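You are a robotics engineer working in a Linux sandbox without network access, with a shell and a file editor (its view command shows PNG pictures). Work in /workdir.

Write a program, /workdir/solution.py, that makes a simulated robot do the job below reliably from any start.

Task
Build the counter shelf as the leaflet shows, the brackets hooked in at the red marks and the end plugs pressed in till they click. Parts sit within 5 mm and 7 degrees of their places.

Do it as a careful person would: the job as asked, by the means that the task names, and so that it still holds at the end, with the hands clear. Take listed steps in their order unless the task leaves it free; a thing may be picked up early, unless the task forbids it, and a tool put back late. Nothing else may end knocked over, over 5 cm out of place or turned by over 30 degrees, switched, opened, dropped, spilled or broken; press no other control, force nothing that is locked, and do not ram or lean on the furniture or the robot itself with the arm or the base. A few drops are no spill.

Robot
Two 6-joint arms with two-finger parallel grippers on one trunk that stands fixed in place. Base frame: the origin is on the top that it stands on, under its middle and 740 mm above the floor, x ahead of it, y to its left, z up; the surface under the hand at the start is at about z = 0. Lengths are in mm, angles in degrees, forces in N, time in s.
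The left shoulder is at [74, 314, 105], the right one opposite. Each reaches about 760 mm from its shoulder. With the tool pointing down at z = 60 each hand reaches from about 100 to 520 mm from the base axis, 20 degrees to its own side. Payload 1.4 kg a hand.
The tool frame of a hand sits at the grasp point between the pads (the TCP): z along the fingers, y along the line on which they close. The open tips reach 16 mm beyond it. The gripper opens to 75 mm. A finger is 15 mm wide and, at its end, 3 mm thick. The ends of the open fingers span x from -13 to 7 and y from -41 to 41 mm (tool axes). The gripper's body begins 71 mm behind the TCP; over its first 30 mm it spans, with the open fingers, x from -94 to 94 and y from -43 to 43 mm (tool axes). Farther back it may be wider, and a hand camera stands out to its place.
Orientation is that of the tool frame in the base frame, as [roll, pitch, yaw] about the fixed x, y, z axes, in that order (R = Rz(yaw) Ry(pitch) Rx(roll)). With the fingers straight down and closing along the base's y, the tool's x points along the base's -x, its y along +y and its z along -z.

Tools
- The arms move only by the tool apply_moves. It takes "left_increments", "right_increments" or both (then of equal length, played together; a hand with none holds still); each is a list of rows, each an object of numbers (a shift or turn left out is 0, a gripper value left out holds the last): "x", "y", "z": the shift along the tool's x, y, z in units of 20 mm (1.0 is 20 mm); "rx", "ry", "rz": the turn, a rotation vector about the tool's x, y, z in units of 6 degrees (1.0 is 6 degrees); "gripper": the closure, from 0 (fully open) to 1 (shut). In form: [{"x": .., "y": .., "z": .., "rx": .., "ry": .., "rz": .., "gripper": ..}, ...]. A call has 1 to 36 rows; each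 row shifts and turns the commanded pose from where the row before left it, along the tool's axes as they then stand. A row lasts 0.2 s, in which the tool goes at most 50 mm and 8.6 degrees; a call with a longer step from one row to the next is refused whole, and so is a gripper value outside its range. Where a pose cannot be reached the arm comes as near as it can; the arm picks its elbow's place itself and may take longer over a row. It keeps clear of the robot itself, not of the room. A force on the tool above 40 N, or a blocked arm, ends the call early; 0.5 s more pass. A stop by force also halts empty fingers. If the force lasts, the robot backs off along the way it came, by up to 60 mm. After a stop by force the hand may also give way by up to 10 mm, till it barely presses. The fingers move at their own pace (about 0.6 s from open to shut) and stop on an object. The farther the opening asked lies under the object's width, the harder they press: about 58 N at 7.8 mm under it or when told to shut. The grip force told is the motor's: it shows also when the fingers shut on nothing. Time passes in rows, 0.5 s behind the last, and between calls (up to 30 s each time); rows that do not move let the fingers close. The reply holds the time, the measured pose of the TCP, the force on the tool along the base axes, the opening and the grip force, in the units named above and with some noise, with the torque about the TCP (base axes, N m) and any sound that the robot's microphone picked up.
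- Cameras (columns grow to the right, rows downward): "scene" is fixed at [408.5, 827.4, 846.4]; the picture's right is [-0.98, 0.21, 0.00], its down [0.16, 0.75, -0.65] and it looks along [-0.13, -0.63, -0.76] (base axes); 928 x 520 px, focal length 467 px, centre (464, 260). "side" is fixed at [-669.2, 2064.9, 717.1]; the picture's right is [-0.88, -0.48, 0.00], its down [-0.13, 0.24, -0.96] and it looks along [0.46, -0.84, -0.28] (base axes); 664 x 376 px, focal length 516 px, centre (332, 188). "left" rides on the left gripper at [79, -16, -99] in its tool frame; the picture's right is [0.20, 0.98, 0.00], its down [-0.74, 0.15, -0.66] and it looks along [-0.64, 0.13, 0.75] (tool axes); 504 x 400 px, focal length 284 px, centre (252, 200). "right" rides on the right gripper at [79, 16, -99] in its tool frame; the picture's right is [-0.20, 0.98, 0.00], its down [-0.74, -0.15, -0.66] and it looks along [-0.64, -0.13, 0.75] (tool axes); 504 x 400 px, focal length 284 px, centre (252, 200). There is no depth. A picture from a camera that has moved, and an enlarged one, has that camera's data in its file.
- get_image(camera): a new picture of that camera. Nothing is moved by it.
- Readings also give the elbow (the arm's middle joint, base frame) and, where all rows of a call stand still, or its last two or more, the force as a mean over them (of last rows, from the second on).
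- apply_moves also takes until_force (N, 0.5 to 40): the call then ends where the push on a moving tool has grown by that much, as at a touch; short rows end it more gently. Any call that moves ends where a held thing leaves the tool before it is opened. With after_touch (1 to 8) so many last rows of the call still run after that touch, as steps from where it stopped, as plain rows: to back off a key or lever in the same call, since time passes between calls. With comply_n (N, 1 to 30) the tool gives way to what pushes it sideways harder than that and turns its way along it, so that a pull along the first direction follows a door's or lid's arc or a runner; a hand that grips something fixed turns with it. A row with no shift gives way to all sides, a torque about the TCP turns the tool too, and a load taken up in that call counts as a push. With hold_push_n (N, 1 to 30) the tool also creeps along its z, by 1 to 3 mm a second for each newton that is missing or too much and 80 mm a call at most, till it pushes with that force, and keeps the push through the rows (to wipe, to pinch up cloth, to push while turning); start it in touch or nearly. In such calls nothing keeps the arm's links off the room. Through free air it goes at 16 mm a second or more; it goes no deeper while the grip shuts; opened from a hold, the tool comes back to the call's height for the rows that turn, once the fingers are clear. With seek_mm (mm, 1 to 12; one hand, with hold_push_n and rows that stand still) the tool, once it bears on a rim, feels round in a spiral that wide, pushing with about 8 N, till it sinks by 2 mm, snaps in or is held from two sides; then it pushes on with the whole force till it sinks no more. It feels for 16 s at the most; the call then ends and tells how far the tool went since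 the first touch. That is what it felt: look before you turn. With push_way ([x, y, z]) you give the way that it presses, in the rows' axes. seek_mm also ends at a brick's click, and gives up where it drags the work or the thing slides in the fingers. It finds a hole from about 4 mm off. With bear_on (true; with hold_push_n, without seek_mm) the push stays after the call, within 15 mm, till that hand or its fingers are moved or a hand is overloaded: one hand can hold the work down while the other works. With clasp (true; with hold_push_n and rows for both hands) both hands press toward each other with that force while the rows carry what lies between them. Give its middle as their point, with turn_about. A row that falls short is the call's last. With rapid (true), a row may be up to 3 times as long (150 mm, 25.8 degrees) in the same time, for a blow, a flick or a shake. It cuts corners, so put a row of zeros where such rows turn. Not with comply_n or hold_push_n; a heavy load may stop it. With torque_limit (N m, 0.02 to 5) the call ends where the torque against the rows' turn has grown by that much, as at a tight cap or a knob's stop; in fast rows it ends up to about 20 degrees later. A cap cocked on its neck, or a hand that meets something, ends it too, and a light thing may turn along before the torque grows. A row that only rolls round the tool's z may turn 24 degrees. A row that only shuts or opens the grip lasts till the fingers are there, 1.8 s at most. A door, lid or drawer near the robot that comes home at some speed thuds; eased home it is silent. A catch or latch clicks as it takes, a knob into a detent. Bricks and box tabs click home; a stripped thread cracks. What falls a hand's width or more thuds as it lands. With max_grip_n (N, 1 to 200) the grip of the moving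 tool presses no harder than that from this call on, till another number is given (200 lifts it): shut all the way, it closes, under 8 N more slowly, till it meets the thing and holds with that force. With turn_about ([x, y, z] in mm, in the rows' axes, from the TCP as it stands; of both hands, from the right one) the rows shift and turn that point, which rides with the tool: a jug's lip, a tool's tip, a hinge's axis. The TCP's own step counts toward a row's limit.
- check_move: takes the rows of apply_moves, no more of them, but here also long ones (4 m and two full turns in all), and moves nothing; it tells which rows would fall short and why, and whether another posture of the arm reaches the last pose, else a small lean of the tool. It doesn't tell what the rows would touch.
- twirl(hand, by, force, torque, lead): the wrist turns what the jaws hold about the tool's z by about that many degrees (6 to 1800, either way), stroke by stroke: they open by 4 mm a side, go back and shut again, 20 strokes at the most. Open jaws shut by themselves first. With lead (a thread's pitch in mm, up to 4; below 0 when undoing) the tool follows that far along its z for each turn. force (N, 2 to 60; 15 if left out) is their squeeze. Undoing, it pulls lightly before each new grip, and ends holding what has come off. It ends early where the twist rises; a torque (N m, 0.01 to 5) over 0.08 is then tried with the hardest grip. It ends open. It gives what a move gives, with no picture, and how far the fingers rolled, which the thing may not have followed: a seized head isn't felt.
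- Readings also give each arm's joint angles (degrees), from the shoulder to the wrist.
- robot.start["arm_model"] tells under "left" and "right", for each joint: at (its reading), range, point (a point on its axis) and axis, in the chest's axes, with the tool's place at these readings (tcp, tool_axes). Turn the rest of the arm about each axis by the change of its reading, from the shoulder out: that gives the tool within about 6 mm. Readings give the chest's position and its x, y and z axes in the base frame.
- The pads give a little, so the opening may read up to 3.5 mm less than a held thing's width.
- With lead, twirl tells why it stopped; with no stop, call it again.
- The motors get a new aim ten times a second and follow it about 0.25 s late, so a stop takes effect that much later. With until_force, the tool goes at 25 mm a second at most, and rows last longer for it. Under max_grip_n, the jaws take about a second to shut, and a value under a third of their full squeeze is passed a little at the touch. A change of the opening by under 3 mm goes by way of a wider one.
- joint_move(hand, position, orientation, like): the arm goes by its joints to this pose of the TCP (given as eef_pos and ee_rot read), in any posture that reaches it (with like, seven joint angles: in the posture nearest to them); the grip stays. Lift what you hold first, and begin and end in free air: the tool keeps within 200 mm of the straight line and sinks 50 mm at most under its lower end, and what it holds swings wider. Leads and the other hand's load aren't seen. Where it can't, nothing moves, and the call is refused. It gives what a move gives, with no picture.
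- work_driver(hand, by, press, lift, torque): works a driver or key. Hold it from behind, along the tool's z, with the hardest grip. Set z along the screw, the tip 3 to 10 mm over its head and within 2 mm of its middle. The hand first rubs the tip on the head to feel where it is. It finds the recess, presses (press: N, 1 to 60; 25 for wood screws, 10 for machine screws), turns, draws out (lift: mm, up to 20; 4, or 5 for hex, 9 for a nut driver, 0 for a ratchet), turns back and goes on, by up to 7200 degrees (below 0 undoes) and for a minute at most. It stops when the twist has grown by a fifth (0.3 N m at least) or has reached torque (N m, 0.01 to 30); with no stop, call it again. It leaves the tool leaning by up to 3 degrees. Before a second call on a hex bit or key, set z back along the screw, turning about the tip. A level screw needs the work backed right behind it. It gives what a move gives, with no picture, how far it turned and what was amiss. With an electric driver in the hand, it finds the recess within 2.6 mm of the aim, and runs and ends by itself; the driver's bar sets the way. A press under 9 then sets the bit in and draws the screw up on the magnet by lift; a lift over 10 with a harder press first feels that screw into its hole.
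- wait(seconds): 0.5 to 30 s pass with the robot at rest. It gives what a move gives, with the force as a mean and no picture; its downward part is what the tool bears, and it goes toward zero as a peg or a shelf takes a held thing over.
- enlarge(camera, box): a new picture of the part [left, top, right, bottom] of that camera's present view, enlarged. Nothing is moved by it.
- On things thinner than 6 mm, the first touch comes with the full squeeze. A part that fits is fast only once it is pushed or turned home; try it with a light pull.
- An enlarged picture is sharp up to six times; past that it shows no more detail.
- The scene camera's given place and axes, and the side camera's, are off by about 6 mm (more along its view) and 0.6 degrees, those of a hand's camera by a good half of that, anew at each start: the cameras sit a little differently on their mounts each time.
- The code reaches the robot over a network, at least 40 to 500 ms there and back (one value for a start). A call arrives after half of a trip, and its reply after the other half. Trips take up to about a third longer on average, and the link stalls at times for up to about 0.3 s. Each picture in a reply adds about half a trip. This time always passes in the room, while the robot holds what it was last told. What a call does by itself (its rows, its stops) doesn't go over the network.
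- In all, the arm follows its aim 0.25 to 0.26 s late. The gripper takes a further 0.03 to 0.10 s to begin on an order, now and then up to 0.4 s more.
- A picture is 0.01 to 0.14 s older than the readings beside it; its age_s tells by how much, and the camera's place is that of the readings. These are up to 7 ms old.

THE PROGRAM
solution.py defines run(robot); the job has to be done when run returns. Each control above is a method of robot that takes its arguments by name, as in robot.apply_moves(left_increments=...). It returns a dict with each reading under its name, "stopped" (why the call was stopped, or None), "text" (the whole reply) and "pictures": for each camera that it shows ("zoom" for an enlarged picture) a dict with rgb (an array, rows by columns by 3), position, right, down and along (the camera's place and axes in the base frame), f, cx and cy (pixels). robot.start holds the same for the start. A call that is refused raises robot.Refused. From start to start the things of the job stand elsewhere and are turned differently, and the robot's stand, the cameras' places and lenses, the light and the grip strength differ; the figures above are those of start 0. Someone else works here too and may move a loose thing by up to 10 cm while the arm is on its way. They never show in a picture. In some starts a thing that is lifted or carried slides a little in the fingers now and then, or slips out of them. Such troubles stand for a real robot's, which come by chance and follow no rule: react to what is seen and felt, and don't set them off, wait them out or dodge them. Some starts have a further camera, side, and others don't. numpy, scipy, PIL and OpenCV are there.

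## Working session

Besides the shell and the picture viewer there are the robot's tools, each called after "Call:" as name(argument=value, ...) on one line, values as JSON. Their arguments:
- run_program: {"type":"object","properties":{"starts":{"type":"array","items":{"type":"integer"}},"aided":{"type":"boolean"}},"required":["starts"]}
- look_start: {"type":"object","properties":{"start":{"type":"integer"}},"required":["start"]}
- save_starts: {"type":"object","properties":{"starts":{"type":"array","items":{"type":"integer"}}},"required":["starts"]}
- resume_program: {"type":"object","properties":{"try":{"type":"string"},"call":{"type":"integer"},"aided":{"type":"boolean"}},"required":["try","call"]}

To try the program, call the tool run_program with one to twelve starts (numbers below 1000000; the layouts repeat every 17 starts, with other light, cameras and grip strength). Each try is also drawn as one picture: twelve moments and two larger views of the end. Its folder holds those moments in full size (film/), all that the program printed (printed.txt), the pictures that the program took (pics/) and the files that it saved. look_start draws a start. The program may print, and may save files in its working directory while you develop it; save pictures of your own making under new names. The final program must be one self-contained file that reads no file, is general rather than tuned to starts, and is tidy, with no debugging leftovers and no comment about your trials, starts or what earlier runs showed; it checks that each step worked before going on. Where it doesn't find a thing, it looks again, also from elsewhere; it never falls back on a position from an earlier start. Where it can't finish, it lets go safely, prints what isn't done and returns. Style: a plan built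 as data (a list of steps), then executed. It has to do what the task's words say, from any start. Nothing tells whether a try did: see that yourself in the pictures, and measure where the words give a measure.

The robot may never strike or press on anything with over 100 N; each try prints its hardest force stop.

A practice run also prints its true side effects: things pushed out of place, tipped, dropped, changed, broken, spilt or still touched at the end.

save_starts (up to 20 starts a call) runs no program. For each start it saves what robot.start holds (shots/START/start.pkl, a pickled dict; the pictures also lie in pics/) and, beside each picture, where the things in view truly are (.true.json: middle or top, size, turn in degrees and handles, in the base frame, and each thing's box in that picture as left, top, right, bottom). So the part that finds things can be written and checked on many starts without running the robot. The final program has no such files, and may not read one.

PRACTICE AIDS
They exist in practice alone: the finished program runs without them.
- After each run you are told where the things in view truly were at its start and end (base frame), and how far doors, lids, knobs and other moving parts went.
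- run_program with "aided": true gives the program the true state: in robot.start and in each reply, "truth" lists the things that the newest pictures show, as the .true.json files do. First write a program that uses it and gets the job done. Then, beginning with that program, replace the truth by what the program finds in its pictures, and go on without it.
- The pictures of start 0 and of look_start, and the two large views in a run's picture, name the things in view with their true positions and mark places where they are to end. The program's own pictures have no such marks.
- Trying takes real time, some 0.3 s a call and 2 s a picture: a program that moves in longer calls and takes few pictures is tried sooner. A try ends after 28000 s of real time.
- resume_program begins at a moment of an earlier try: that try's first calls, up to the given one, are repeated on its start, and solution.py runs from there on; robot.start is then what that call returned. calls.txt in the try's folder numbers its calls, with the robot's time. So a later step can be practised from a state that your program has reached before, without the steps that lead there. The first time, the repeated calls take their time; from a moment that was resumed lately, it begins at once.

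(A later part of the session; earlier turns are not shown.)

```bash
cd /workdir; cat src/a_math.py src/b_shapes.py src/c_parts.py
```

```text
import collections
import copy
import functools
import itertools

import cv2
import numpy as np
from scipy.spatial import ConvexHull
from scipy.spatial.transform import Rotation


# ---------------------------------------------------------------------------
# Poses (4 x 4 matrices; mm and degrees)
# ---------------------------------------------------------------------------

def rot(vector):
    """The rotation matrix of a rotation vector."""
    return cv2.Rodrigues(np.radians(np.asarray(vector, float)))[0]


def rotvec(matrix):
    return np.degrees(Rotation.from_matrix(matrix[..., :3, :3]).as_rotvec())


def pose(position=(0, 0, 0), rotation=None):
    T = np.eye(4)
    T[:3, 3] = position
    if rotation is not None:
        T[:3, :3] = rotation
    return T


def shift(x=0.0, y=0.0, z=0.0):
    return pose((x, y, z))


def turn(x=0.0, y=0.0, z=0.0):
    """Turns about the fixed x, y and z axes, in that order."""
    return pose(rotation=rot((0, 0, z)) @ rot((0, y, 0)) @ rot((x, 0, 0)))


def inv(T):
    return pose(-T[:3, :3].T @ T[:3, 3], T[:3, :3].T)


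def apply(T, points):
    return np.asarray(points, float) @ T[:3, :3].T + T[:3, 3]


def norm(v):
    return np.linalg.norm(v, axis=-1)


def unit(v):
    v = np.asarray(v, float)
    return v / (norm(v)[..., None] + 1e-12)


def frame(position, z, y):
    """The pose (or poses) with this z axis, and the y axis as near to y as can be."""
    z = unit(z)
    x = unit(np.cross(y, z))
    T = np.tile(np.eye(4), (*x.shape[:-1], 1, 1))
    T[..., :3, 0], T[..., :3, 1], T[..., :3, 2], T[..., :3, 3] = x, np.cross(z, x), z, position
    return T


def nudged(T, twist, pivot):
    """T turned by twist[3:] about the pivot and shifted by twist[:3]."""
    R = rot(twist[3:])
    return pose(pivot + twist[:3] - R @ pivot, R) @ T


def difference(A, B, point=(0, 0, 0)):
    """The shift of a point of A, and the turn, that bring A to B."""
    return np.r_[apply(B, point) - apply(A, point), rotvec(B[:3, :3] @ A[:3, :3].T)]


def blend(A, B, share):
    return nudged(A, share * difference(A, B), A[:3, 3])


def screws(T):
    """For shifts along and turns about a frame's axes: the shift at the base's origin, and the turn (6 x 6)."""
    S = np.zeros((6, 6))
    S[:3, :3] = S[3:, 3:] = T[:3, :3]
    S[:3, 3:] = np.radians(np.cross(T[:3, 3], T[:3, :3].T)).T
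    return S


def sway(points):
    """How points move with a screw (points x 3 x 6)."""
    turned = np.radians(np.cross(np.eye(3), points[:, None])).transpose(0, 2, 1)
    return np.concatenate([np.broadcast_to(np.eye(3), turned.shape), turned], 2)


def heading(T, axis=0):
    return np.degrees(np.arctan2(T[1, axis], T[0, axis]))


def wrap(angle):
    return (angle + 180) % 360 - 180


# ---------------------------------------------------------------------------
# Shapes: unions of convex pieces, with their edges and colours
# ---------------------------------------------------------------------------

GREY, WOOD, RED, GREEN = range(4)
PLANES = 10
SPACING = 1.5


def box(x, y, z):
    """A box from its three ranges; a single number is a half width."""
    return np.array(list(itertools.product(*[(-r, r) if np.isscalar(r) else r for r in (x, y, z)])), float)


def layers(*levels):
    """The convex piece through rectangles (x, y, height)."""
    return np.vstack([box(x, y, (z, z))[::2] for x, y, z in levels])


def prism(x, outline):
    """The convex piece with this outline in y and z, over a range of x."""
    return np.array([(a, y, z) for a in x for y, z in outline], float)


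def ring(x, y, z, radius, corners=8):
    a = (np.arange(corners) + 0.5) * 2 * np.pi / corners
    return np.column_stack([x + radius * np.cos(a), y + radius * np.sin(a), np.full(corners, z)])


def patch(x, y, z):
    """The outline of a rectangle; one of its three ranges is (v, v)."""
    corners = np.unique(box(x, y, z), axis=0)
    return corners[[0, 1, 3, 2]]


class Shape:
    """pieces: (corners, colour, bevel); marks: (outline, normal, colour inside or None)."""

    def __init__(self, pieces, marks=(), creased=True):
        self.creased = creased
        self.corners = np.vstack([p[0] for p in pieces])
        self.centre = (self.corners.min(0) + self.corners.max(0)) / 2
        self.radius = norm(self.corners - self.centre).max()
        hulls = [ConvexHull(p[0]) for p in pieces]
        planes = [h.equations[np.unique(h.equations.round(4), axis=0, return_index=True)[1]] for h in hulls]
        self.planes = np.array([p[np.arange(PLANES) % len(p)] for p in planes])
        self.balls = np.array([[*p[0].mean(0), norm(p[0] - p[0].mean(0)).max()] for p in pieces])
        self._sample_edges(pieces, hulls, marks)
        self._sample_faces(pieces, hulls, marks)

    def depth(self, points):
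        """How far the points lie outside; never more than the true distance."""
        return (points @ self.planes[:, :, :3].transpose(0, 2, 1) + self.planes[:, None, :, 3]).max(2).min(0)

    def _sample_edges(self, pieces, hulls, marks):
        edges = []
        for (corners, _, bevel), hull in zip(pieces, hulls):
            for face, others in enumerate(hull.neighbors):
                for corner, other in enumerate(others):
                    n1, n2 = hull.equations[[face, other], :3]
                    if face < other and n1 @ n2 < 0.999:
                        a, b = corners[np.delete(hull.simplices[face], corner)]
                        edges.append((a, b, n1, n2, bevel, False))
        for outline, normal, _ in marks:
            edges += [(a, b, unit(normal), unit(normal), 0, True) for a, b in zip(outline, np.roll(outline, 1, 0))]
        rows = []
        for number, (a, b, n1, n2, bevel, marked) in enumerate(edges):
            length = norm(b - a)
            count = max(1, int((length - 2 * bevel) / SPACING))
            at = (bevel + (np.arange(count) + 0.5) / count * (length - 2 * bevel)) / length
            same = [*unit(b - a), *n1, *n2, bevel, marked, number, length]
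            rows.append(np.column_stack([a + at[:, None] * (b - a), np.tile(same, (count, 1))]))
        rows = np.vstack(rows)
        point, way, n1 = rows[:, :3], rows[:, 3:6], rows[:, 6:9]
        inside = sum(self.depth(point + 0.12 * (np.cos(a) * n1 + np.sin(a) * np.cross(way, n1))) < 0
                     for a in (np.arange(24) + 0.5) * np.pi / 12)
        rows = rows[(rows[:, 13] > 0) | ((inside != 12) & (inside < 23))]
        self.point, self.way, self.n1, self.n2 = (rows[:, k:k + 3] for k in (0, 3, 6, 9))
        self.bevel, self.edge, self.length = rows[:, 12], rows[:, 14].astype(int), rows[:, 15]

    def _sample_faces(self, pieces, hulls, marks):
        random = np.random.default_rng(0)
        rows = []
        for (corners, colour, _), hull in zip(pieces, hulls):
            a, b, c = corners[hull.simplices].transpose(1, 0, 2)
            area = norm(np.cross(b - a, c - a))
            count = int(np.clip(hull.area / 12, 20, 500))
            face = random.choice(len(area), count, p=area / area.sum())
            mix = random.dirichlet((1.5, 1.5, 1.5), count)
            point = np.einsum("ij,ijk->ik", mix, corners[hull.simplices[face]])
            rows.append(np.column_stack([point, hull.equations[face, :3], np.full(count, colour)]))
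        rows = np.vstack(rows)
        rows = rows[self.depth(rows[:, :3] + 0.3 * rows[:, 3:6]) > 0]
        for outline, _, colour in marks:
            if colour is not None:
                rows[((rows[:, :3] > outline.min(0) - 0.3) & (rows[:, :3] < outline.max(0) + 0.3)).all(1), 6] = colour
        rows = rows[random.permutation(len(rows))]
        self.skin, self.skin_normal, self.skin_colour = rows[:, :3], rows[:, 3:6], rows[:, 6].astype(int)


# ---------------------------------------------------------------------------
# The kit. In the finished shelf x runs along it, y to its back and z up
# ---------------------------------------------------------------------------

SOCKET_X, SOCKET_Y, PLINTH_TOP = 120.0, 55.0, 17.0
PEG_X, HOLE_Y = 85.0, -38.0


def plinth_shape():
    pieces, marks = [(box(170, 85, (0, PLINTH_TOP)), WOOD, 1)], []
    for x in (-SOCKET_X, SOCKET_X):
        socket = layers((18.5, 15.35, PLINTH_TOP), (18.5, 15.35, 66.1), (17.4, 14.25, 68.6))
        pieces.append((socket + (x, SOCKET_Y, 0), GREY, 0))
        marks.append((patch(14.4, 11.4, (68.6, 68.6)) + (x, SOCKET_Y, 0), (0, 0, 1), None))
    return Shape(pieces, marks)


def upright_shape():
    """Its origin is the middle of its foot."""
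    marks = [(patch(10.6, 7.6, (280, 280)), (0, 0, 1), None)]
    for s in (-1, 1):
        marks += [(patch((3.3 * s, 7.7 * s), (-10, -10), (z, z + 18)), (0, -1, 0), None) for z in range(62, 223, 32)]
        for z in (62, 190):
            marks += [(patch((8.1 * s, 13.1 * s), (-10, -10), (z, z + 50)), (0, -1, 0), RED),
                      (patch((13.1 * s, 13.1 * s), 10, (z, z + 50)), (s, 0, 0), RED)]
    return Shape([(layers((11.5, 8.5, 0), (13.1, 10, 3), (13.1, 10, 280)), GREY, 0)], marks)


def bracket_shape():
    """Its origin is the top of its heel."""
    pieces = [(prism((-6.8, 6.8), [(0, 0), (0, -48), (-12, -48), (-106, -14), (-106, 0)]), GREY, 0),
              (box(6.8, (-106, -100), (0, 6)), GREY, 0)]
    hook = [(3.7, -2), (8, -2), (9.5, -3.5), (9.5, -12.4), (8, -13.9), (5.2, -13.9), (3.7, -12.4)]
    for z, x in itertools.product((0, -32), ((4.2, 6.8), (-6.8, -4.2))):
        pieces += [(box(x, (0, 3.7), (z - 8, z - 2)), GREY, 0), (prism(x, hook) + (0, 0, z), GREY, 0)]
    return Shape(pieces)


def board_shape():
    """Its origin is the middle of its underside."""
    pieces, marks = [(box(160, 48, (0, 10)), WOOD, 1)], []
    for s in (-1, 1):
        pieces.append((layers((4, (-28, 30), 0), (2, (-26, 28), -6)) + (106 * s, 0, 0), WOOD, 0))
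        marks += [(ring(PEG_X * s, HOLE_Y, z, 4.2), (0, 0, z - 5), None) for z in (0, 10)]
    return Shape(pieces, marks)


def rail_shape():
    """Its origin is the middle of its underside."""
    pieces = [(box(120, 6, (0, 20)), GREEN, 1)]
    for x in (-PEG_X, PEG_X):
        pieces += [(np.vstack([ring(x, 0, 0, 3.2, 6), ring(x, 0, -4.5, 3.2, 6)]), GREEN, 0),
                   (np.vstack([ring(x, 0, -4.5, 3.2, 6), ring(x, 0, -8, 1.5, 6)]), GREEN, 0)]
    return Shape(pieces)


def plug_shape():
    """Its origin is the middle of its head's underside."""
    return Shape([(box(12.9, 9.9, (0, 14)), GREY, 1.5), (layers((9.5, 6.5, 0), (9.5, 6.5, -8), (8.3, 5.3, -10)), GREY, 0)])


def tray_shape(side):
    """Its y runs away from the robot; side is 1 for the left tray and -1 for the right one."""
    boxes = [box(110, 170, (0, 8))]
    for s in (-1, 1):
        boxes += [box((107 * s, 110 * s), 170, (8, 15)), box(107, (167 * s, 170 * s), (8, 15)),
                  box((25 + 3.6 * s, 25 + 7.4 * s), (-80, 120), (8, 18)), box((-95, -61), (95 * s, 105 * s), (8, 18)),
                  box((78 + 5.5 * s, 78 + 9.3 * s), 60, (8, 30))]
        boxes += [box((-25 + 7.2 * s, -25 + 11 * s), (y - 53, y - 23), (8, 28)) for y in (0, 155)]
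    boxes += [box((-34, -16), (y - 136, y - 124), (8, 41)) for y in (0, 155)]
    return Shape([(corners * (-side, 1, 1), GREY, 0.7) for corners in boxes])


def leaflet_shape():
    return Shape([(prism((-210, 210), [(-96.5, 0), (96.5, 0), (39, 265), (37, 265)]), GREY, 0)])


SHAPES = {"plinth": plinth_shape(), "upright": upright_shape(), "bracket": bracket_shape(), "board": board_shape(),
          "rail": rail_shape(), "plug": plug_shape(), "left tray": tray_shape(1), "right tray": tray_shape(-1),
          "leaflet": leaflet_shape()}


FIXTURES = ("plinth", "left tray", "right tray", "leaflet")


def grid(x, y, z):
    return np.array(list(itertools.product(*map(np.atleast_1d, (x, y, z)))), float)


# weight: N; grips: (axis to close along, width, points for the pads); turns: about z, those that leave it the same;
# way: its offsets from its place, from free air on, each with the push (N) that goes with it
Part = collections.namedtuple("Part", "weight grips turns way")
PARTS = {
    "upright": Part(1.0, [(0, 26.2, grid(0, 0, range(80, 221, 20))), (1, 20, grid(0, 0, range(80, 221, 35)))], (0,),
                    [((0, 0, 60), None), ((0, 0, 42), None), ((0, 0, 0), (0, 0, -3))]),
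    "bracket": Part(0.5, [(0, 13.6, grid(0, range(-86, -5, 10), (-6, -13))), (2, 48, grid((-3, 0, 3), (-8, -5), -24))], (0,),
                    [((0, -15, 9), None), ((0, 0, 9), (0, 1, 0)), ((0, 0, 0), (0, 0.5, -3))]),
    "board": Part(1.8, [(2, 10, np.vstack([grid(range(-75, 76, 25), (-28, 28), 5), grid((-140, 140), (-28, 0), 5)]))], (0,),
                  [((0, -1, 16), None), ((0, 0, 0), (0, 0, -1))]),
    "rail": Part(0.5, [(1, 12, grid(range(-60, 61, 20), 0, (12, 15))), (2, 20, grid(range(-50, 51, 25), (-3, 0, 3), 10))], (0, 180),
                 [((0, 0, 13), None), ((0, 0, 0), (0, 0, -2))]),
    "plug": Part(0.1, [(0, 25.8, grid(0, (-3, 0, 3), (9, 11, 13, 15))), (1, 19.8, grid((-4, 0, 4), 0, (9, 11, 13, 15)))], (0, 180),
                 [((0, 0, 15), None), ((0, 0, 0), (0, 0, -3))]),
}
```

```bash
cd /workdir; cat src/d_vision.py
```

```text
# ---------------------------------------------------------------------------
# Seeing: the edges of the shapes are fitted to the edges in the pictures
# ---------------------------------------------------------------------------

BINS = 12
RANDOM = np.random.default_rng(1)


class Body:
    """A frame, with or without a shape, placed in its parent's frame."""

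    def __init__(self, name, shape=None, local=None, parent=None):
        self.name, self.shape, self.parent = name, shape, parent
        self.local = np.eye(4) if local is None else local.copy()
        self.centre = shape.centre if shape else np.zeros(3)

    @property
    def pose(self):
        return self.local if self.parent is None else self.parent.pose @ self.local

    @pose.setter
    def pose(self, T):
        self.local = T.copy() if self.parent is None else inv(self.parent.pose) @ T

    @property
    def middle(self):
        return apply(self.pose, self.centre)

    @property
    def setting(self):
        return self.local

    def displace(self, setting, twist):
        self.local = setting @ nudged(np.eye(4), twist, self.centre)

    def screws(self):
        return screws(self.pose @ shift(*self.centre))

    def chain(self):
        return [self] + (self.parent.chain() if self.parent else [])


def camera_pose(picture):
    return frame(picture["position"], picture["along"], picture["down"])


def solids(bodies):
    """The planes and bounding balls of all pieces of these bodies, in the base frame."""
    planes, balls = [np.zeros((0, PLANES, 4))], [np.zeros((0, 4))]
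    for body in bodies:
        T = body.pose
        planes.append(body.shape.planes @ inv(T))
        balls.append(np.column_stack([apply(T, body.shape.balls[:, :3]), body.shape.balls[:, 3]]))
    return np.vstack(planes), np.vstack(balls)


def hidden(eye, points, blockers, slack=0.6):
    """Which of the points some solid hides from the eye."""
    planes, balls = blockers
    rays = points - eye
    length = norm(rays)
    along = (balls[:, :3] - eye) @ unit(rays).T
    near = (norm(balls[:, :3] - eye)[:, None] ** 2 - along ** 2 < balls[:, 3:] ** 2) & (along - balls[:, 3:] < length)
    piece, ray = np.nonzero(near)
    start = (planes[:, :, :3] @ eye + planes[:, :, 3] + 0.05)[piece]
    slope = np.einsum("ijk,ik->ij", planes[piece, :, :3], rays[ray]) + 1e-9
    enters = np.where(slope < 0, -start / slope, -np.inf).max(1, initial=-np.inf)
    leaves = np.where(slope > 0, -start / slope, np.inf).min(1, initial=np.inf)
    result = np.zeros(len(points), bool)
    result[ray[(enters < leaves) & (enters > 0) & (enters < 1 - slack / length[ray])]] = True
    return result


class Lens:
    """How a camera, which is a body, maps the room to a picture."""

    def __init__(self, picture, camera):
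        self.camera, self.f = camera, float(picture["f"])
        self.centre = np.array([picture["cx"], picture["cy"]], float) - 0.5
        self.size = np.array(np.shape(picture["rgb"])[1::-1])

    def project(self, points):
        """The pixels and depths of points of the base frame."""
        p = apply(inv(self.camera.pose), points)
        depth = np.maximum(p[..., 2], 1.0)
        return self.centre + self.f * p[..., :2] / depth[..., None], depth

    def shows(self, pixels, border=3):
        return ((pixels > border) & (pixels < self.size - 1 - border)).all(-1)

    def flow(self, points):
        """How the pixels of points move with a screw (points x 2 x 6)."""
        C = self.camera.pose
        p = apply(inv(C), points)
        depth = np.maximum(p[:, 2], 1)[:, None, None]
        J = C[:3, :3].T @ sway(points)
        return self.f / depth * (J[:, :2] - p[:, :2, None] / depth * J[:, 2:])


class View(Lens):
    """One picture with its edges and colours."""

    def __init__(self, picture, camera, white=(1, 1, 1)):
        super().__init__(picture, camera)
        self.rgb = np.asarray(picture["rgb"], np.float32)
        mix = np.array([[0.33, 0.34, 0.33], [0.5, -0.5, 0], [0.25, 0.25, -0.5]], np.float32)
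        smooth = cv2.GaussianBlur(self.rgb @ mix.T, (0, 0), 0.9)
        self.gx = cv2.Sobel(smooth, cv2.CV_32F, 1, 0, scale=0.125)
        self.gy = cv2.Sobel(smooth, cv2.CV_32F, 0, 1, scale=0.125)
        self.noise = max(0.25, float(np.percentile(np.sqrt((self.gx ** 2 + self.gy ** 2).sum(2))[::3, ::3], 40)))
        self.colour = self._colours(cv2.GaussianBlur(self.rgb, (0, 0), 1.2) / np.float32(white))

    @staticmethod
    def _colours(rgb):
        """For each of the four colours, how well each pixel agrees with it (0 to 1)."""
        r, g, b = np.log(rgb + 8).transpose(2, 0, 1)
        red = np.clip((r - g - 0.4) / 0.2, 0, 1) * np.clip((0.45 - (g - b)) / 0.2, 0, 1)
        green = np.clip((g - r - 0.06) / 0.15, 0, 1) * np.clip((g - b - 0.15) / 0.2, 0, 1)
        rest = (1 - red) * (1 - green)
        wood = rest * np.clip((r - b - 0.15) / 0.2, 0, 1)
        grey = rest * np.clip((0.55 - abs(r - b)) / 0.2, 0, 1)
        return np.array([grey, wood, red, green], np.float32)

    def distance(self):
        """For each edge direction, each pixel's distance from an edge of that direction."""
        gx, gy = (cv2.GaussianBlur(g, (0, 0), 0.8) for g in (self.gx, self.gy))
        xx, yy, xy = (gx * gx).sum(2), (gy * gy).sum(2), (gx * gy).sum(2)
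        angle = 0.5 * np.arctan2(2 * xy, xx - yy)
        size = np.minimum(np.sqrt(xx + yy) * (100 / self.noise), 30000)
        edges = cv2.Canny((size * np.cos(angle)).astype(np.int16), (size * np.sin(angle)).astype(np.int16),
                          220, 400, L2gradient=True) > 0
        _, labels, stats, _ = cv2.connectedComponentsWithStats(edges.astype(np.uint8))
        edges &= stats[labels, cv2.CC_STAT_AREA] > 6
        rows, columns = np.nonzero(edges)
        turned = angle[rows, columns] * BINS / np.pi
        maps = np.empty((BINS, *edges.shape), np.float32)
        for k in range(BINS):
            blank = np.ones(edges.shape, np.uint8)
            own = abs((turned - k + BINS / 2) % BINS - BINS / 2) < 1
            blank[rows[own], columns[own]] = 0
            maps[k] = cv2.distanceTransform(blank, cv2.DIST_L2, 3)
        return np.minimum(maps, 1000)

    def lookup(self, maps, layer, pixels):
        """The maps' values at the pixels, and which of these lie in the picture."""
        width, height = self.size
        u, v = (pixels[..., 0] + 0.5).astype(np.int32), (pixels[..., 1] + 0.5).astype(np.int32)
        within = (u >= 0) & (u < width) & (v >= 0) & (v < height)
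        return maps.ravel().take((layer * height + v) * width + u, mode="clip"), within

    def agreement(self, edges, layer, weight, faces, colour, tint, reach):
        """For many placings: how near edge points lie to edges of their direction, and face points to their colour."""
        distance, within = self.lookup(self.distance, layer, edges)
        score = np.where(within, 1 / (1 + (distance / np.float32(0.6 * reach + 1)) ** 2), np.float32(0.4)) @ weight
        if len(colour):
            value, within = self.lookup(self.colour, colour, faces)
            score += 0.5 * np.where(within, value, np.float32(0.6)) @ tint / tint.sum()
        return score

    def edges_across(self, pixels, normals, reach):
        """The offsets and strengths of the edges that cross short lines along the normals."""
        steps = np.arange(-reach, reach + 1, dtype=np.float32)
        along = normals[:, ::-1] * (1, -1)
        gx = gy = 0
        for side in (-1.5, 0, 1.5):
            at = ((pixels + side * along)[:, None] + steps[:, None] * normals[:, None]).astype(np.float32)
            gx = gx + cv2.remap(self.gx, at, None, cv2.INTER_LINEAR) / 3
            gy = gy + cv2.remap(self.gy, at, None, cv2.INTER_LINEAR) / 3
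        across = norm(gx * normals[:, None, :1] + gy * normals[:, None, 1:]) / self.noise
        askew = norm(gx * along[:, None, :1] + gy * along[:, None, 1:]) / self.noise
        before, at, after = across[:, :-2], across[:, 1:-1], across[:, 2:]
        peak = (at > before) & (at >= after) & (at > 2) & (askew[:, 1:-1] < 0.8 + 0.35 * at)
        halo = cv2.dilate(across.astype(np.float32), np.ones((1, 9), np.uint8))[:, 1:-1]
        strength = np.where(peak, np.clip((at - 1.5) / 4, 0, 1) * (at / (halo + 1e-6)) ** 1.5, 0)
        offset = steps[1:-1] + 0.5 * (before - after) / np.minimum(before - 2 * at + after, -1e-6)
        best = np.argsort(-strength, 1)[:, :4]
        return np.take_along_axis(offset, best, 1).clip(-reach, reach), np.take_along_axis(strength, best, 1)


class Outline:
    """The edge points and face points of a body that a view should show."""

    def __init__(self, view, body, blockers, most=260, border=3):
        self.view, self.body = view, body
        shape, T, eye = body.shape, body.pose, view.camera.pose[:3, 3]
        own_eye = apply(inv(T), eye)
        sight = unit(own_eye - shape.point)
        front1, front2 = (sight * shape.n1).sum(1), (sight * shape.n2).sum(1)
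        middle = unit(shape.n1 + shape.n2)
        rim = unit(np.cross(shape.way, sight))
        rim *= np.sign((rim * middle).sum(1))[:, None]
        crease = (front1 > 0) & (front2 > 0)
        point = shape.point + shape.bevel[:, None] * (np.where(crease[:, None], middle, rim) - shape.n1 - shape.n2)
        pixels, depth = view.project(apply(T, point))
        seen = view.shows(pixels, border) & (depth > 15) & (np.maximum(front1, front2) > 0.05)
        seen &= (abs((sight * shape.way).sum(1)) < 0.97) & (shape.length * view.f / depth > 5)
        seen &= ~crease | (np.minimum(front1, front2) > 0.05)
        index = np.nonzero(seen & (~crease | shape.creased))[0]
        index = index[~hidden(eye, apply(T, shape.point[index]), blockers)]
        stride = max(1.0, len(index) / most)
        index = index[np.arange(0, len(index) - 0.5, stride).astype(int)]
        self.index, self.point, self.way, self.crease = index, point[index], shape.way[index], crease[index]
        self.blur = np.hypot(0.15, shape.bevel[index] * np.where(self.crease, 0.5, 0.1))
        scale = view.f / depth[index]
        self.weight = np.minimum(1, SPACING * stride / np.maximum(np.clip(shape.length[index], 6, 25), 8 / scale))
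        self.weight *= np.where(self.crease & (shape.bevel[index] > 0), 0.5, 1)
        skin = apply(T, shape.skin)
        index = np.nonzero(((unit(own_eye - shape.skin) * shape.skin_normal).sum(1) > 0.25)
                           & view.shows(view.project(skin)[0], border))[0][:400]
        index = index[~hidden(eye, skin[index], blockers)][:most // 3]
        self.skin, self.colour = shape.skin[index], shape.skin_colour[index]
        self.found = self.strength = None

    def lines(self):
        """The edge points in the base frame, their pixels, normals there, and spreads in pixels."""
        T = self.body.pose
        points = apply(T, self.point)
        pixels, depth = self.view.project(points)
        along = unit(self.view.project(apply(T, self.point + 0.1 * self.way))[0] - pixels)
        return points, pixels, along[:, ::-1] * (1, -1), np.hypot(0.45, self.blur * self.view.f / depth)

    def collect(self, reach):
        _, pixels, normals, _ = self.lines()
        offset, self.strength = self.view.edges_across(pixels, normals, reach)
        self.found = pixels[:, None] + offset[..., None] * normals[:, None]

    def match(self, slack):
        """Each point's offset to its likeliest edges, and how sure that is."""
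        points, pixels, normals, spread = self.lines()
        offsets = ((self.found - pixels[:, None]) * normals[:, None]).sum(2)
        spread = np.hypot(spread, slack)
        odds = self.strength * np.exp(-0.5 * (offsets / (1.5 * spread[:, None])) ** 2)
        total = odds.sum(1)
        return points, normals, (odds * offsets).sum(1) / (total + 1e-9), total / (total + 0.12), spread

    def evidence(self, slack=None):
        """The information on the body's screw against the camera, and the pull of the edges (None: as expected)."""
        if slack is None:
            (points, _, normals, spread), offset, sure = self.lines(), 0 * self.weight, np.where(self.crease, 0.4, 0.8)
        else:
            points, normals, offset, sure, spread = self.match(slack)
        A = np.einsum("ij,ijk->ik", normals, self.view.flow(points))
        weighted = A.T * (sure * self.weight / spread ** 2)
        return weighted @ A, weighted @ offset

    def colour_share(self):
        if not len(self.skin):
            return 1.0
        pixels = self.view.project(apply(self.body.pose, self.skin))[0]
        value, within = self.view.lookup(self.view.colour, self.colour, pixels)
        return float(value[within].mean()) if within.any() else 1.0


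def support(outlines):
    """The share of the outlines that lies on edges, lessened where the colours are wrong."""
    outlines = [o for o in outlines if len(o.point)]
    if not outlines:
        return 0.0
    weights = [o.weight * np.where(o.crease, 0.6, 1) for o in outlines]
    return float(sum((w @ o.match(0)[3]) / 0.89 * min(1, 0.3 + o.colour_share()) for w, o in zip(weights, outlines))
                 / sum(w.sum() for w in weights))


class Belief:
    """The joint uncertainty of all bodies. Each has six freedoms, in mm and degrees."""

    def __init__(self):
        self.bodies, self.cov = [], np.zeros((0, 0))

    def own(self, body):
        k = 6 * self.bodies.index(body)
        return slice(k, k + 6)

    def loosen(self, body, spread, axes=None, keep=1.0):
        """Adds doubt along a frame's axes (else the body's), after keeping a share of the old doubt."""
        if body not in self.bodies:
            self.bodies.append(body)
            self.cov = np.pad(self.cov, (0, 6))
        own = self.own(body)
        root = np.eye(6) if axes is None else np.linalg.solve(body.screws(), screws(axes))
        root = root * np.repeat(spread, 6 // len(spread))
        self.cov[own] *= keep
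        self.cov[:, own] *= keep
        self.cov[own, own] += root @ root.T

    def screws(self, body, base):
        """How a body moves against a base body, or the room, with all the freedoms."""
        S = np.zeros((6, len(self.cov)))
        own, other = set(body.chain()), set(base.chain() if base else [])
        for link in (own ^ other).intersection(self.bodies):
            S[:, self.own(link)] = link.screws() * (1 if link in own else -1)
        return S

    def attach(self, body, parent):
        A = np.eye(len(self.cov))
        A[self.own(body)] = np.linalg.solve(body.screws(), self.screws(body, parent))
        self.cov = A @ self.cov @ A.T
        T, body.parent = body.pose, parent
        body.pose = T

    def doubt(self, body, base=None, points=None):
        """The largest spread (mm) of a body's corners, or of some points, against a base body."""
        J = sway(apply(body.pose, body.shape.corners[::3] if points is None else points)) @ self.screws(body, base)
        return float(np.sqrt(((J @ self.cov) * J).sum((1, 2)).max()))

    def snapshot(self):
        return [b.setting for b in self.bodies], self.cov.copy()

    def restore(self, snapshot, state=None):
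        settings, self.cov = snapshot[0], snapshot[1].copy()
        state = np.zeros(len(self.cov)) if state is None else state
        for body, setting, twist in zip(self.bodies, settings, state.reshape(-1, 6)):
            body.displace(setting, twist)

    def solve(self, start, state, outlines, slacks):
        """Moves the bodies till the outlines lie on their edges. Gives the state and how unlikely it was."""
        prior = start[1]
        for slack in slacks:
            info, pull = np.zeros_like(prior), np.zeros(len(prior))
            for outline in outlines:
                S = self.screws(outline.body, outline.view.camera)
                H, g = outline.evidence(slack)
                info, pull = info + S.T @ H @ S, pull + S.T @ g
            gain = np.linalg.inv(np.eye(len(prior)) + info @ prior)
            stress = gain @ (pull + info @ state)
            state, cov = prior @ stress, prior @ gain
            self.restore((start[0], (cov + cov.T) / 2), state)
        return state, float(stress @ state)

    def guesses(self, outlines, count, tries):
        """The best few distinct states from a search, coarse to fine, through what is still in doubt."""
        view = outlines[0].view
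        root = np.linalg.cholesky(self.cov + 1e-6 * np.eye(len(self.cov)))
        lines = [o.lines() for o in outlines]
        skins = [apply(o.body.pose, o.skin) for o in outlines]
        pixels = np.vstack([line[1] for line in lines] + [view.project(s)[0] for s in skins])
        S = [self.screws(o.body, view.camera) @ root for o in outlines]
        J = np.vstack([view.flow(p) @ s for p, s in zip([line[0] for line in lines] + skins, S * 2)])
        normals = np.vstack([line[2] for line in lines])
        layer = np.round(np.arctan2(normals[:, 1], normals[:, 0]) * BINS / np.pi).astype(int) % BINS
        weight = np.concatenate([o.weight * np.where(o.crease, 0.6, 1) for o in outlines])
        colour = np.concatenate([o.colour for o in outlines])
        n = len(layer)
        _, size, axes = np.linalg.svd(J.reshape(-1, len(root)) / np.sqrt(len(J)), full_matrices=False)
        size, axes = size[:7][size[:7] > 0.7], axes[:7][size[:7] > 0.7]
        if not len(size) or size[0] < 1.5:
            return [np.zeros(len(root))]
        moves = (J @ axes.T).reshape(-1, len(size)).T.astype(np.float32)
        weight = (weight / weight.sum()).astype(np.float32)
        tint = np.where(colour >= RED, 3, 1).astype(np.float32)
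        reach = 2.0
        while np.prod(np.maximum(1, 3.5 * size / reach)) > tries:
            reach *= 1.15
        tries = int(min(tries, 300 + 30 * np.prod(np.maximum(1, size))))
        trial = np.vstack([np.zeros(len(size)), 1.25 * RANDOM.standard_normal((tries, len(size)))])
        while True:
            score = -0.004 * (trial ** 2).sum(1)
            for k in range(0, len(trial), 1000):
                at = (trial[k:k + 1000].astype(np.float32) @ moves).reshape(-1, len(pixels), 2) + pixels.astype(np.float32)
                score[k:k + 1000] += view.agreement(at[:, :n], layer, weight, at[:, n:], colour, tint, reach)
            order = np.argsort(-score)[:600]
            last = reach <= 2
            kept = trial[order[:1]]
            for candidate in trial[order]:
                if len(kept) < (count if last else 24) and norm((kept - candidate) * size).min() > (6 if last else 0.8 * reach):
                    kept = np.vstack([kept, candidate])
            if last:
                return [root @ axes.T @ k for k in kept]
            noise = RANDOM.standard_normal((len(kept), tries // 64, len(size))) * np.minimum(0.5 * reach / size, 0.6)
            trial = np.vstack([kept, (kept[:, None] + noise).reshape(-1, len(size))])
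            reach *= 0.68

    def fit(self, view, bodies, scene, least=0.4, tries=4000, count=3):
        """Fits the bodies to a view. Gives the outlines of those that it bears out; the others play no part."""
        def outlines(some, most, border=3):
            blockers = solids(scene)
            return [o for o in (Outline(view, b, blockers, most, border) for b in some) if len(o.point) > 3]

        start, best = self.snapshot(), (-np.inf,)
        rough = outlines(bodies, max(40, 180 // max(1, len(bodies))), -25)
        for state in self.guesses(rough, count, tries) if rough else []:
            self.restore(start, state)
            for reach, slacks in ((9, (3, 3, 2)), (5, (1.5, 1, 0.5, 0))):
                fine = outlines([o.body for o in rough], 260)
                for outline in fine:
                    outline.collect(reach)
                state, strain = self.solve(start, state, fine, slacks)
            if sum(o.weight.sum() for o in fine) > 1.5:
                best = max(best, (support(fine) - 0.003 * strain, state, fine), key=lambda b: b[0])
        if best[0] < 0.6 * least:
            self.restore(start)
            return []
        self.restore(start, best[1])
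        good = [o for o in best[2] if support([o]) > least]
        self.solve(start, best[1], good, (0,))
        return good
```

```bash
cd /workdir; cat src/e_arm.py src/f_motion.py
```

```text
# ---------------------------------------------------------------------------
# The arms: kinematics and bulk
# ---------------------------------------------------------------------------

LOW = np.array([-145, -80, 24, -87, -87, -117.0])
HIGH = np.array([145, 110, 168, 87, 87, 117.0])
JOINT_AXES = (2, 1, 1, 1, 2, 0)
LINKS = [np.eye(4), shift(20), shift(z=264) @ turn(y=-90), shift(245, 0, 60), shift(74), np.eye(4)]
TOOL = turn(y=90) @ shift(44, 0, 166.3)
WEIGHTS = [(1, (0, 0, 132), 13.7), (2, (120, 0, 55), 9.8), (3, (45, 0, 20), 4.4), (4, (10, 0, 0), 3.9), (6, (-35, 0, -110), 7.4)]
FLEX = np.array([0, 0.05, 0.06, 0.44, 0.66, 0])                 # degrees per N m, not read by the motors
BACKLASH = np.array([0.2, 0.08, 0.02, 0.07, 0.11, 0.08])        # degrees
FRICTION = np.array([0.45, 1.15, 1.05, 1.15, 1.1, 0.95])        # degrees by which a joint trails its aim
GIVE = np.degrees(1 / np.array([80, 80, 80, 10, 10, 10.0]))     # degrees per N m by which a motor yields
GROUP = 10


def link_frames(q):
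    """The frames of the six links and of the tool, from the shoulder (postures x 7 x 4 x 4)."""
    q = np.radians(np.reshape(q, (-1, 6)))
    frames, T = np.empty((len(q), 7, 4, 4)), np.eye(4)
    for k, axis in enumerate(JOINT_AXES):
        R, i, j = np.tile(np.eye(4), (len(q), 1, 1)), (axis + 1) % 3, (axis + 2) % 3
        R[:, i, i] = R[:, j, j] = np.cos(q[:, k])
        R[:, j, i], R[:, i, j] = np.sin(q[:, k]), -np.sin(q[:, k])
        frames[:, k] = T = T @ LINKS[k] @ R
    frames[:, 6] = T @ TOOL
    return frames


def tool_pose(q):
    return link_frames(q)[:, 6].reshape(*np.shape(q)[:-1], 4, 4)


def joints(T):
    """The joint angles for tool poses; NaN where a pose is out of reach."""
    x, y, z = (T[..., :3, k] for k in range(3))
    wrist = T[..., :3, 3] - 166.3 * z - 44 * x
    base = np.arctan2(wrist[..., 1], wrist[..., 0])
    out = np.stack([np.cos(base), np.sin(base), 0 * base], -1)
    left = np.cross((0, 0, 1), out)
    yaw = np.arcsin(np.clip((z * left).sum(-1), -1, 1))
    pitch = np.arctan2(-z[..., 2], (z * out).sum(-1))
    roll = np.arctan2((x * left).sum(-1), (y * left).sum(-1))
    radius = np.hypot(wrist[..., 0], wrist[..., 1])
    u, w = radius - 20 - 74 * np.cos(pitch), wrist[..., 2] + 74 * np.sin(pitch)
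    forearm = np.hypot(245, 60)
    cosine = (u * u + w * w - 264 ** 2 - forearm ** 2) / (2 * 264 * forearm)
    bend = np.arccos(np.where((abs(cosine) < 1) & (radius > 90), cosine, np.nan))
    shoulder = np.arctan2(u, w) - np.arctan2(forearm * np.sin(bend), 264 + forearm * np.cos(bend))
    elbow = bend + np.arctan2(60, 245)
    return wrap(np.degrees(np.stack([base, shoulder, elbow, pitch + np.pi / 2 - shoulder - elbow, yaw, roll], -1)))


def leeway(q):
    """How far the joints are from their nearest limit."""
    return np.nan_to_num(np.minimum(q - LOW, HIGH - q).min(-1), nan=-99)


def joint_screws(frames):
    """The screw of a degree of each joint (6 x 6)."""
    axes = frames[range(6), :3, JOINT_AXES]
    return np.vstack([np.radians(np.cross(frames[:6, :3, 3], axes)).T, axes.T])


def torques(frames, point, force):
    """The joint torques (N m) of a force (N) at a point."""
    return np.asarray(force) @ sway(np.array([point]))[0] @ joint_screws(frames) * (0.18 / np.pi)


def sag(frames):
    """How far the links hang beyond what the motors read."""
    return FLEX * sum(torques(frames, apply(frames[link], point), (0, 0, -weight)) * (np.arange(6) <= link)
                      for link, point, weight in WEIGHTS)


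class Linkage(Body):
    """The joints of an arm. Its six freedoms are the errors of their angles."""

    def __init__(self, base, links):
        super().__init__("joints", parent=base)
        self.links, self.angles, self.errors = links, np.zeros(6), np.array([-0.1, 0.2, 0, 0, 1.0, 0.1])

    @property
    def setting(self):
        return self.errors

    def displace(self, setting, twist):
        self.errors = setting + twist
        self.frames = link_frames(self.angles + self.errors)[0]
        self.local = self.frames[6]
        for link, T in zip(self.links, self.frames):
            link.local = T

    def screws(self):
        return joint_screws(self.parent.pose @ self.frames)


def rods(side):
    """The arm's bulk: (link, one end, other end, radius); link 6 is the tool."""
    return [(0, (0, 0, -70), (10, 0, 0), 46), (1, (0, 0, 0), (0, 0, 264), 44), (2, (0, 0, 0), (55, 0, 55), 50),
            (2, (45, 0, 58), (245, 0, 60), 38), (3, (0, 0, 0), (70, 0, 35), 38), (4, (0, 0, 0), (30, 0, 0), 33),
            (6, (-44, 0, -115), (-44, 0, -165), 31), (6, (-82, 0, -90), (-82, 0, -100), 15),
            (6, (-5, -8 * side, -121), (70, -18 * side, -121), 11), (6, (85, -18 * side, -107), (89, -18 * side, -111), 18)]


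def rod_piece(a, b, radius):
    a, b = np.array(a, float), np.array(b, float)
    T = frame(a, b - a, (0.01, 1, 0.02))
    ends = (-0.8 * radius, norm(b - a) + 0.8 * radius)
    return apply(T, np.vstack([ring(0, 0, z, 1.04 * radius) for z in ends])), GREY, 0


def finger_shape(s, levels, creased=True):
    """The finger on the side s of the tool's y, from (range of x, thickness, z); its pad lies at y = 0."""
    levels = [(x, (0, thickness * s), z) for x, thickness, z in levels]
    return Shape([(layers(a, b), GREY, 0) for a, b in zip(levels, levels[1:])], creased=creased)


FINGERS = {s: finger_shape(s, [((-7, 7), 3.2, 16), ((-29, 8), 7, -13), ((-45, 8), 15, -32), ((-66, 8), 20, -43),
                               ((-94, 8), 23, -49), ((-94, 8), 26, -68)]) for s in (-1, 1)}
TIPS = {s: finger_shape(s, [((-6.2, 5.7), 2.5, 14.3), ((-28, 7.5), 6.3, -14.3), ((-39.1, 7.1), 14, -32)], False)
        for s in (-1, 1)}
PALM = Shape([(box((-95, 10), 43, (-90, -63)), GREY, 0)])


def thinned(points, spacing):
    """Some of the points, about this far apart; the first ones are preferred."""
    kept, distance = [], np.full(len(points), np.inf)
    while distance.max() > 0.7 * spacing:
        kept.append(points[distance.argmax()])
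        distance = np.minimum(distance, norm(points - kept[-1]))
    return np.array(kept)


def grouped(balls):
    """Balls (x, y, z, radius) in groups of near neighbours (groups x GROUP x 4)."""
    if len(balls) <= GROUP:
        return balls[None, np.arange(GROUP) % len(balls)]
    balls = balls[np.argsort(balls[:, np.ptp(balls[:, :3], axis=0).argmax()])]
    half = GROUP * int(np.ceil(len(balls) / GROUP / 2))
    return np.vstack([grouped(balls[:half]), grouped(balls[half:])])


@functools.cache
def shell(shape):
    """Groups of points all over a shape."""
    points = thinned(np.vstack([shape.corners, shape.point, shape.skin]), np.clip(shape.radius / 6, 6, 18))
    return grouped(np.column_stack([points, np.zeros(len(points))]))


def moved(T, balls):
    """Balls under poses (poses x ... x 4)."""
    T = np.reshape(T, (-1, 4, 4))
    centres = (balls[..., :3].reshape(-1, 3) @ T[:, :3, :3].transpose(0, 2, 1) + T[:, None, :3, 3])
    centres = centres.reshape(len(T), *balls.shape[:-1], 3)
    return np.concatenate([centres, np.broadcast_to(balls[..., 3:], (*centres.shape[:-1], 1))], -1)


def clearance(groups, frames, blockers, enough=25.0):
    """For each pose, how far groups of balls that ride on it stay from the solids, up to enough."""
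    planes, bounds = blockers
    frames = np.reshape(frames, (-1, 4, 4))
    result = np.full(len(frames), enough)
    centres = (groups[..., :3].min(1) + groups[..., :3].max(1)) / 2
    radii = (norm(groups[..., :3] - centres[:, None]) + groups[..., 3]).max(1)
    middle = centres.mean(0)
    reach = (norm(centres - middle) + radii).max() + enough
    places = frames[:, :3, :3] @ middle + frames[:, :3, 3]
    which, piece = np.nonzero((places @ planes[:, :, :3].transpose(1, 2, 0) + planes[:, :, 3].T[:, None]).max(0) < reach)
    local = (planes[piece] @ frames[which]).transpose(1, 0, 2).astype(np.float32)
    pair, group = np.nonzero((local[..., :3] @ centres.T.astype(np.float32) + local[..., 3:]).max(0) < radii + enough)
    near, balls = local.transpose(1, 0, 2)[pair], groups[group].astype(np.float32)
    distance = (near[..., :3] @ balls[..., :3].transpose(0, 2, 1) + near[..., 3:]).max(1) - balls[..., 3]
    np.minimum.at(result, which[pair], distance.min(1, initial=enough))
    return result


class Failed(Exception):
    """A step didn't work."""


class Arm:
    """One arm: where it is, where it may go, and the calls that move it."""

    def __init__(self, world, name, side):
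        self.world, self.name, self.side = world, name, side
        self.shoulder = shift(60, 300 * side, 105.1)
        self.base = Body("base", None, self.shoulder @ shift(1.3, -1.3, -1.2) @ turn(y=-0.96))
        self.links = [Body("link", Shape([rod_piece(*r[1:]) for r in rods(side) if r[0] == k]), parent=self.base) for k in range(5)]
        self.linkage = Linkage(self.base, self.links)
        self.hand = Body(name + " hand", PALM, parent=self.linkage)
        self.fingers = [Body("finger", FINGERS[s], parent=self.hand) for s in (-1, 1)]
        self.wrist = Body("link", Shape([rod_piece(*r[1:]) for r in rods(side) if r[0] == 6]), parent=self.hand)
        self.balls = {}
        for link, a, b, radius in rods(side)[1:]:
            centres = np.linspace(a, b, 2 + int(norm(np.subtract(a, b)) / (0.8 * radius)))
            self.balls.setdefault(link, []).extend([*c, radius] for c in centres)
        self.balls = {link: grouped(np.array(balls, float)) for link, balls in self.balls.items()}
        self.held, self.motors, self.command, self.bias = None, None, None, np.zeros(6)
        self.rest = np.array([30 * side, -35, 90, 60, 0, 0.0])
        self.tremor = FRICTION * (side, 1, -1, 1, side, side)
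        start, belief = world.robot.start, world.belief
        self.read(start)
        picture = start["pictures"][name]
        self.camera = Body(name, None, inv(self.shoulder @ self.reading) @ camera_pose(picture), self.hand)
        self.lens = Lens(picture, self.camera)
        belief.loosen(self.base, (3.5, 2, 2, 0.25, 0.3, 0.25))
        belief.loosen(self.linkage, (0.3, 0.3, 0.3, 0.5, 1.3, 1.6))
        belief.loosen(self.hand, (0.7, 0.25))
        belief.loosen(self.camera, (3.8, 0.35))
        shared = np.zeros(len(belief.cov))
        shared[belief.own(self.base)][[0, 2]], shared[belief.own(self.linkage)][3] = (13, -2.5), 3.5
        belief.cov += np.outer(shared, shared)

    def read(self, reply):
        self.reading = inv(self.shoulder) @ shift(*reply[self.name + "_eef_pos"]) @ turn(*reply[self.name + "_ee_rot"])
        told, exact = reply[self.name + "_joint angles"], joints(self.reading)
        told = np.array([-self.side * told[0], told[1], told[3], told[4], self.side * (told[5] - 90), -self.side * told[6]])
        self.motors = exact if abs(exact - told).max() < 0.3 else told
        self.gap, self.force = reply[self.name + "_finger_gap"], np.array(reply[self.name + "_ft_force"])
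        if self.command is None:
            self.command = self.reading
        lag = np.nan_to_num((self.motors - joints(self.command)) / FRICTION).clip(-1, 1)
        self.linkage.angles = self.motors + sag(link_frames(self.motors)[0]) + BACKLASH * lag
        self.linkage.displace(self.linkage.errors, 0)
        for finger, s in zip(self.fingers, (-1, 1)):
            finger.local = shift(y=s * self.gap / 2)

    def stirred(self, before):
        """After a move from a posture: what was known of the hand's own small error fades."""
        keep = np.exp(-self.sweep(self.motors, before) / 250) * 0.93
        self.hand.local = blend(np.eye(4), self.hand.local, keep)
        self.world.belief.loosen(self.hand, np.sqrt(1 - keep ** 2) * np.array([0.7, 0.25]), keep=keep)
        if self.held:
            self.world.belief.loosen(self.held, (0.4, 0.05, 0.4, 0.1, 0.5, 0.1), self.hand.pose)

    @property
    def q(self):
        return self.linkage.angles + self.linkage.errors

    @property
    def bodies(self):
        return [self.hand, self.wrist, *self.fingers, *self.links]

    @property
    def other(self):
        return self.world.arms[self.world.arms[0] is self]

    def posture(self, T):
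        return joints(inv(self.base.pose) @ T)

    def leeway(self, q):
        return leeway(q - self.linkage.errors)

    def hand_balls(self, gap):
        fingers = [moved(shift(y=s * gap / 2), shell(FINGERS[s]))[0] for s in (-1, 1)]
        return np.vstack([self.balls[6], shell(PALM), *fingers])

    def room(self, q, blockers, gap=None, load=None):
        """How far the arm, with a load (groups of balls in the tool frame), stays from the solids and from itself."""
        frames = self.base.pose @ link_frames(q)
        hand = self.hand_balls(self.gap if gap is None else gap)
        hand = hand if load is None else np.vstack([hand, load])
        rooms = [clearance(hand, frames[:, 6], blockers)]
        rooms += [clearance(self.balls[k], frames[:, k], blockers) for k in range(1, 5)]
        rooms += [clearance(balls, np.linalg.solve(frames[:, k], frames[:, 6]), (self.links[k].shape.planes, None)) + 8
                  for k, balls in enumerate((hand, hand, load)) if balls is not None]
        return np.min(rooms, 0)

    def load(self):
        return moved(self.held.local, shell(self.held.shape))[0] if self.held else None

    def sweep(self, a, b):
        """About how far (mm) the fastest point of the arm goes between postures."""
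        return norm((b - a) * (8, 8, 6, 4.5, 3.5, 3.5 if self.held else 2))

    def route(self, goal, margin=20):
        """Postures from the present one to the goal, joined by free straight stretches."""
        blockers, load, start = self.world.blockers(self), self.load(), self.q
        ends = self.room([start, goal], blockers, load=load)

        def free(a, b):
            q = np.linspace(a, b, 2 + int(self.sweep(a, b) / 12))[1:]
            need = np.minimum(margin, np.minimum(ends[0] + 0.1 * self.sweep(q, start), ends[1] + 0.1 * self.sweep(q, goal)) - 1.5)
            near_base = np.isnan(joints(tool_pose(q - self.linkage.errors))[:, 1])
            return q[:np.append((self.room(q, blockers, load=load) < need) | near_base, True).argmax()], len(q)

        def joined(a, b):
            q, count = free(a, b)
            return len(q) == count

        if joined(start, goal):
            return [start, goal]
        trees = [[[start]], [[goal]]]
        for attempt in range(700):
            target = start + RANDOM.random() * (goal - start) + (0, -15, -10, 0, 0, 0)
            target = target + RANDOM.standard_normal(6) * (15 + attempt / 14)
            target = np.clip(target, LOW + 4 + self.linkage.errors, HIGH - 4 + self.linkage.errors)
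            found = []
            for tree in (trees if attempt % 2 else trees[::-1]):
                branch = tree[self.sweep(np.array([b[-1] for b in tree]), target).argmin()]
                q, count = free(branch[-1], target)
                if not len(q):
                    break
                tree += [branch + [p] for p in q[::-1][::10]][::-1]
                found.append(len(q) == count)
                target = q[-1]
            if found[1:] == [True]:
                break
        else:
            raise Failed(f"no free way for the {self.name} arm")
        path = trees[0][-1] + trees[1][-1][-2::-1]
        for _ in range(14):
            i, j = sorted(RANDOM.integers(len(path) - 1, size=2))
            a, b = (path[k] + RANDOM.random() * (path[k + 1] - path[k]) for k in (i, j))
            if i < j and joined(a, b):
                path = path[:i + 1] + [a, b] + path[j + 1:]
        return path

    def paced(self, path, mm=35.0, degrees=7.5):
        """One posture for each row along a path, easing in and out."""
        q = np.vstack([np.linspace(a, b, 2 + int(self.sweep(a, b) / 6)) for a, b in zip(path, path[1:])])
        T = tool_pose(q)
        turned = norm(rotvec(T[1:, :3, :3] @ T[:-1, :3, :3].transpose(0, 2, 1)))
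        steps = np.max([norm(np.diff(T[:, :3, 3], axis=0)) / mm, turned / degrees, abs(np.diff(q, axis=0)).max(1) / 11], 0)
        done = np.r_[0, np.cumsum(steps + 1e-9)]
        pace = np.ones(int(np.ceil(done[-1] + 2.2)))
        pace[[1, -2]], pace[[0, -1]] = 0.65, 0.25
        return np.column_stack([np.interp(np.cumsum(pace) / pace.sum() * done[-1], done, column) for column in q.T])

    def aim(self, q, push=None, weight=1.0):
        """The motor angles to command for a posture that bears a share of the load's weight and pushes at the TCP."""
        frames = link_frames(q)[0]
        torque = np.zeros(6) if push is None else torques(frames, frames[6, :3, 3], push)
        if self.held:
            lift = (0, 0, weight * PARTS[self.held.name].weight)
            torque = torque + torques(frames, apply(frames[6] @ self.held.local, self.held.centre), lift)
        return q - self.linkage.errors - sag(frames) + GIVE * torque

    def rows(self, aims):
        """The rows that command these motor angles, one after the other."""
        rows = []
        for T in tool_pose(np.clip(aims, LOW - 0.8, HIGH + 0.8)):
            step, self.command = inv(self.command) @ T, T
            rows.append(dict(zip(("x", "y", "z", "rx", "ry", "rz"), np.r_[step[:3, 3] / 20, rotvec(step) / 6].tolist())))
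        return rows

    def go(self, goal):
        """Moves to a posture by a free way. It may end a centimetre off."""
        path = [self.aim(q) for q in self.route(goal)]
        self.world.play({self: self.paced([joints(self.command)] + path[1:])})

    def line(self, T, push=None, weight=1.0, pace=3.0, strength=2.6):
        """The aims for a straight move; a tremor that fades at the end keeps the joints from sticking."""
        start = self.hand.pose
        way = difference(start, T)
        count = int(max(norm(way[:3]), 3 * norm(way[3:])) / pace) + 1
        q = self.posture(np.array([blend(start, T, (k + 1) / count) for k in range(count)]) @ inv(self.hand.local))
        if self.leeway(q).min() < -1:
            raise Failed(f"out of the {self.name} arm's reach")
        aims = np.array([self.aim(p, push, weight) for p in q])[np.minimum(np.arange(count + 11), count - 1)]
        size = np.r_[np.full(count, min(2.0, strength)), np.linspace(strength, 0.9, 10), 0]
        return aims + self.bias + (size * (-1) ** np.arange(count + 11)[::-1])[:, None] * self.tremor

    def glide(self, T, **options):
        self.world.play({self: self.line(T, **options)}, rapid=True)
        return difference(self.hand.pose, T)

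    def settle(self, T, mm=0.8, tries=3, **options):
        """Goes straight to a pose in free air, and corrects the aim till it is there."""
        for attempt in range(tries):
            miss = self.glide(T, **options)
            error = self.posture(T @ inv(self.hand.local)) - self.q
            self.bias = np.clip(self.bias + (0.7 if attempt else 0.5) * error, -3, 3)
            if norm(miss[:3]) < mm and norm(miss[3:]) < 0.6 * mm:
                break
        return miss

    def set_gap(self, gap):
        if gap == 0 or abs(self.gap - gap) > 2:
            self.world.call("apply_moves", **{self.name + "_increments": [{"gripper": 1 - min(gap, 75) / 75}]})

    def realign(self):
        """Makes the robot's commanded pose the one that is kept here."""
        T = self.shoulder @ self.command
        angles = Rotation.from_matrix(T[:3, :3]).as_euler("xyz", degrees=True)
        self.world.call("joint_move", hand=self.name, position=T[:3, 3].tolist(), orientation=angles.tolist())
```

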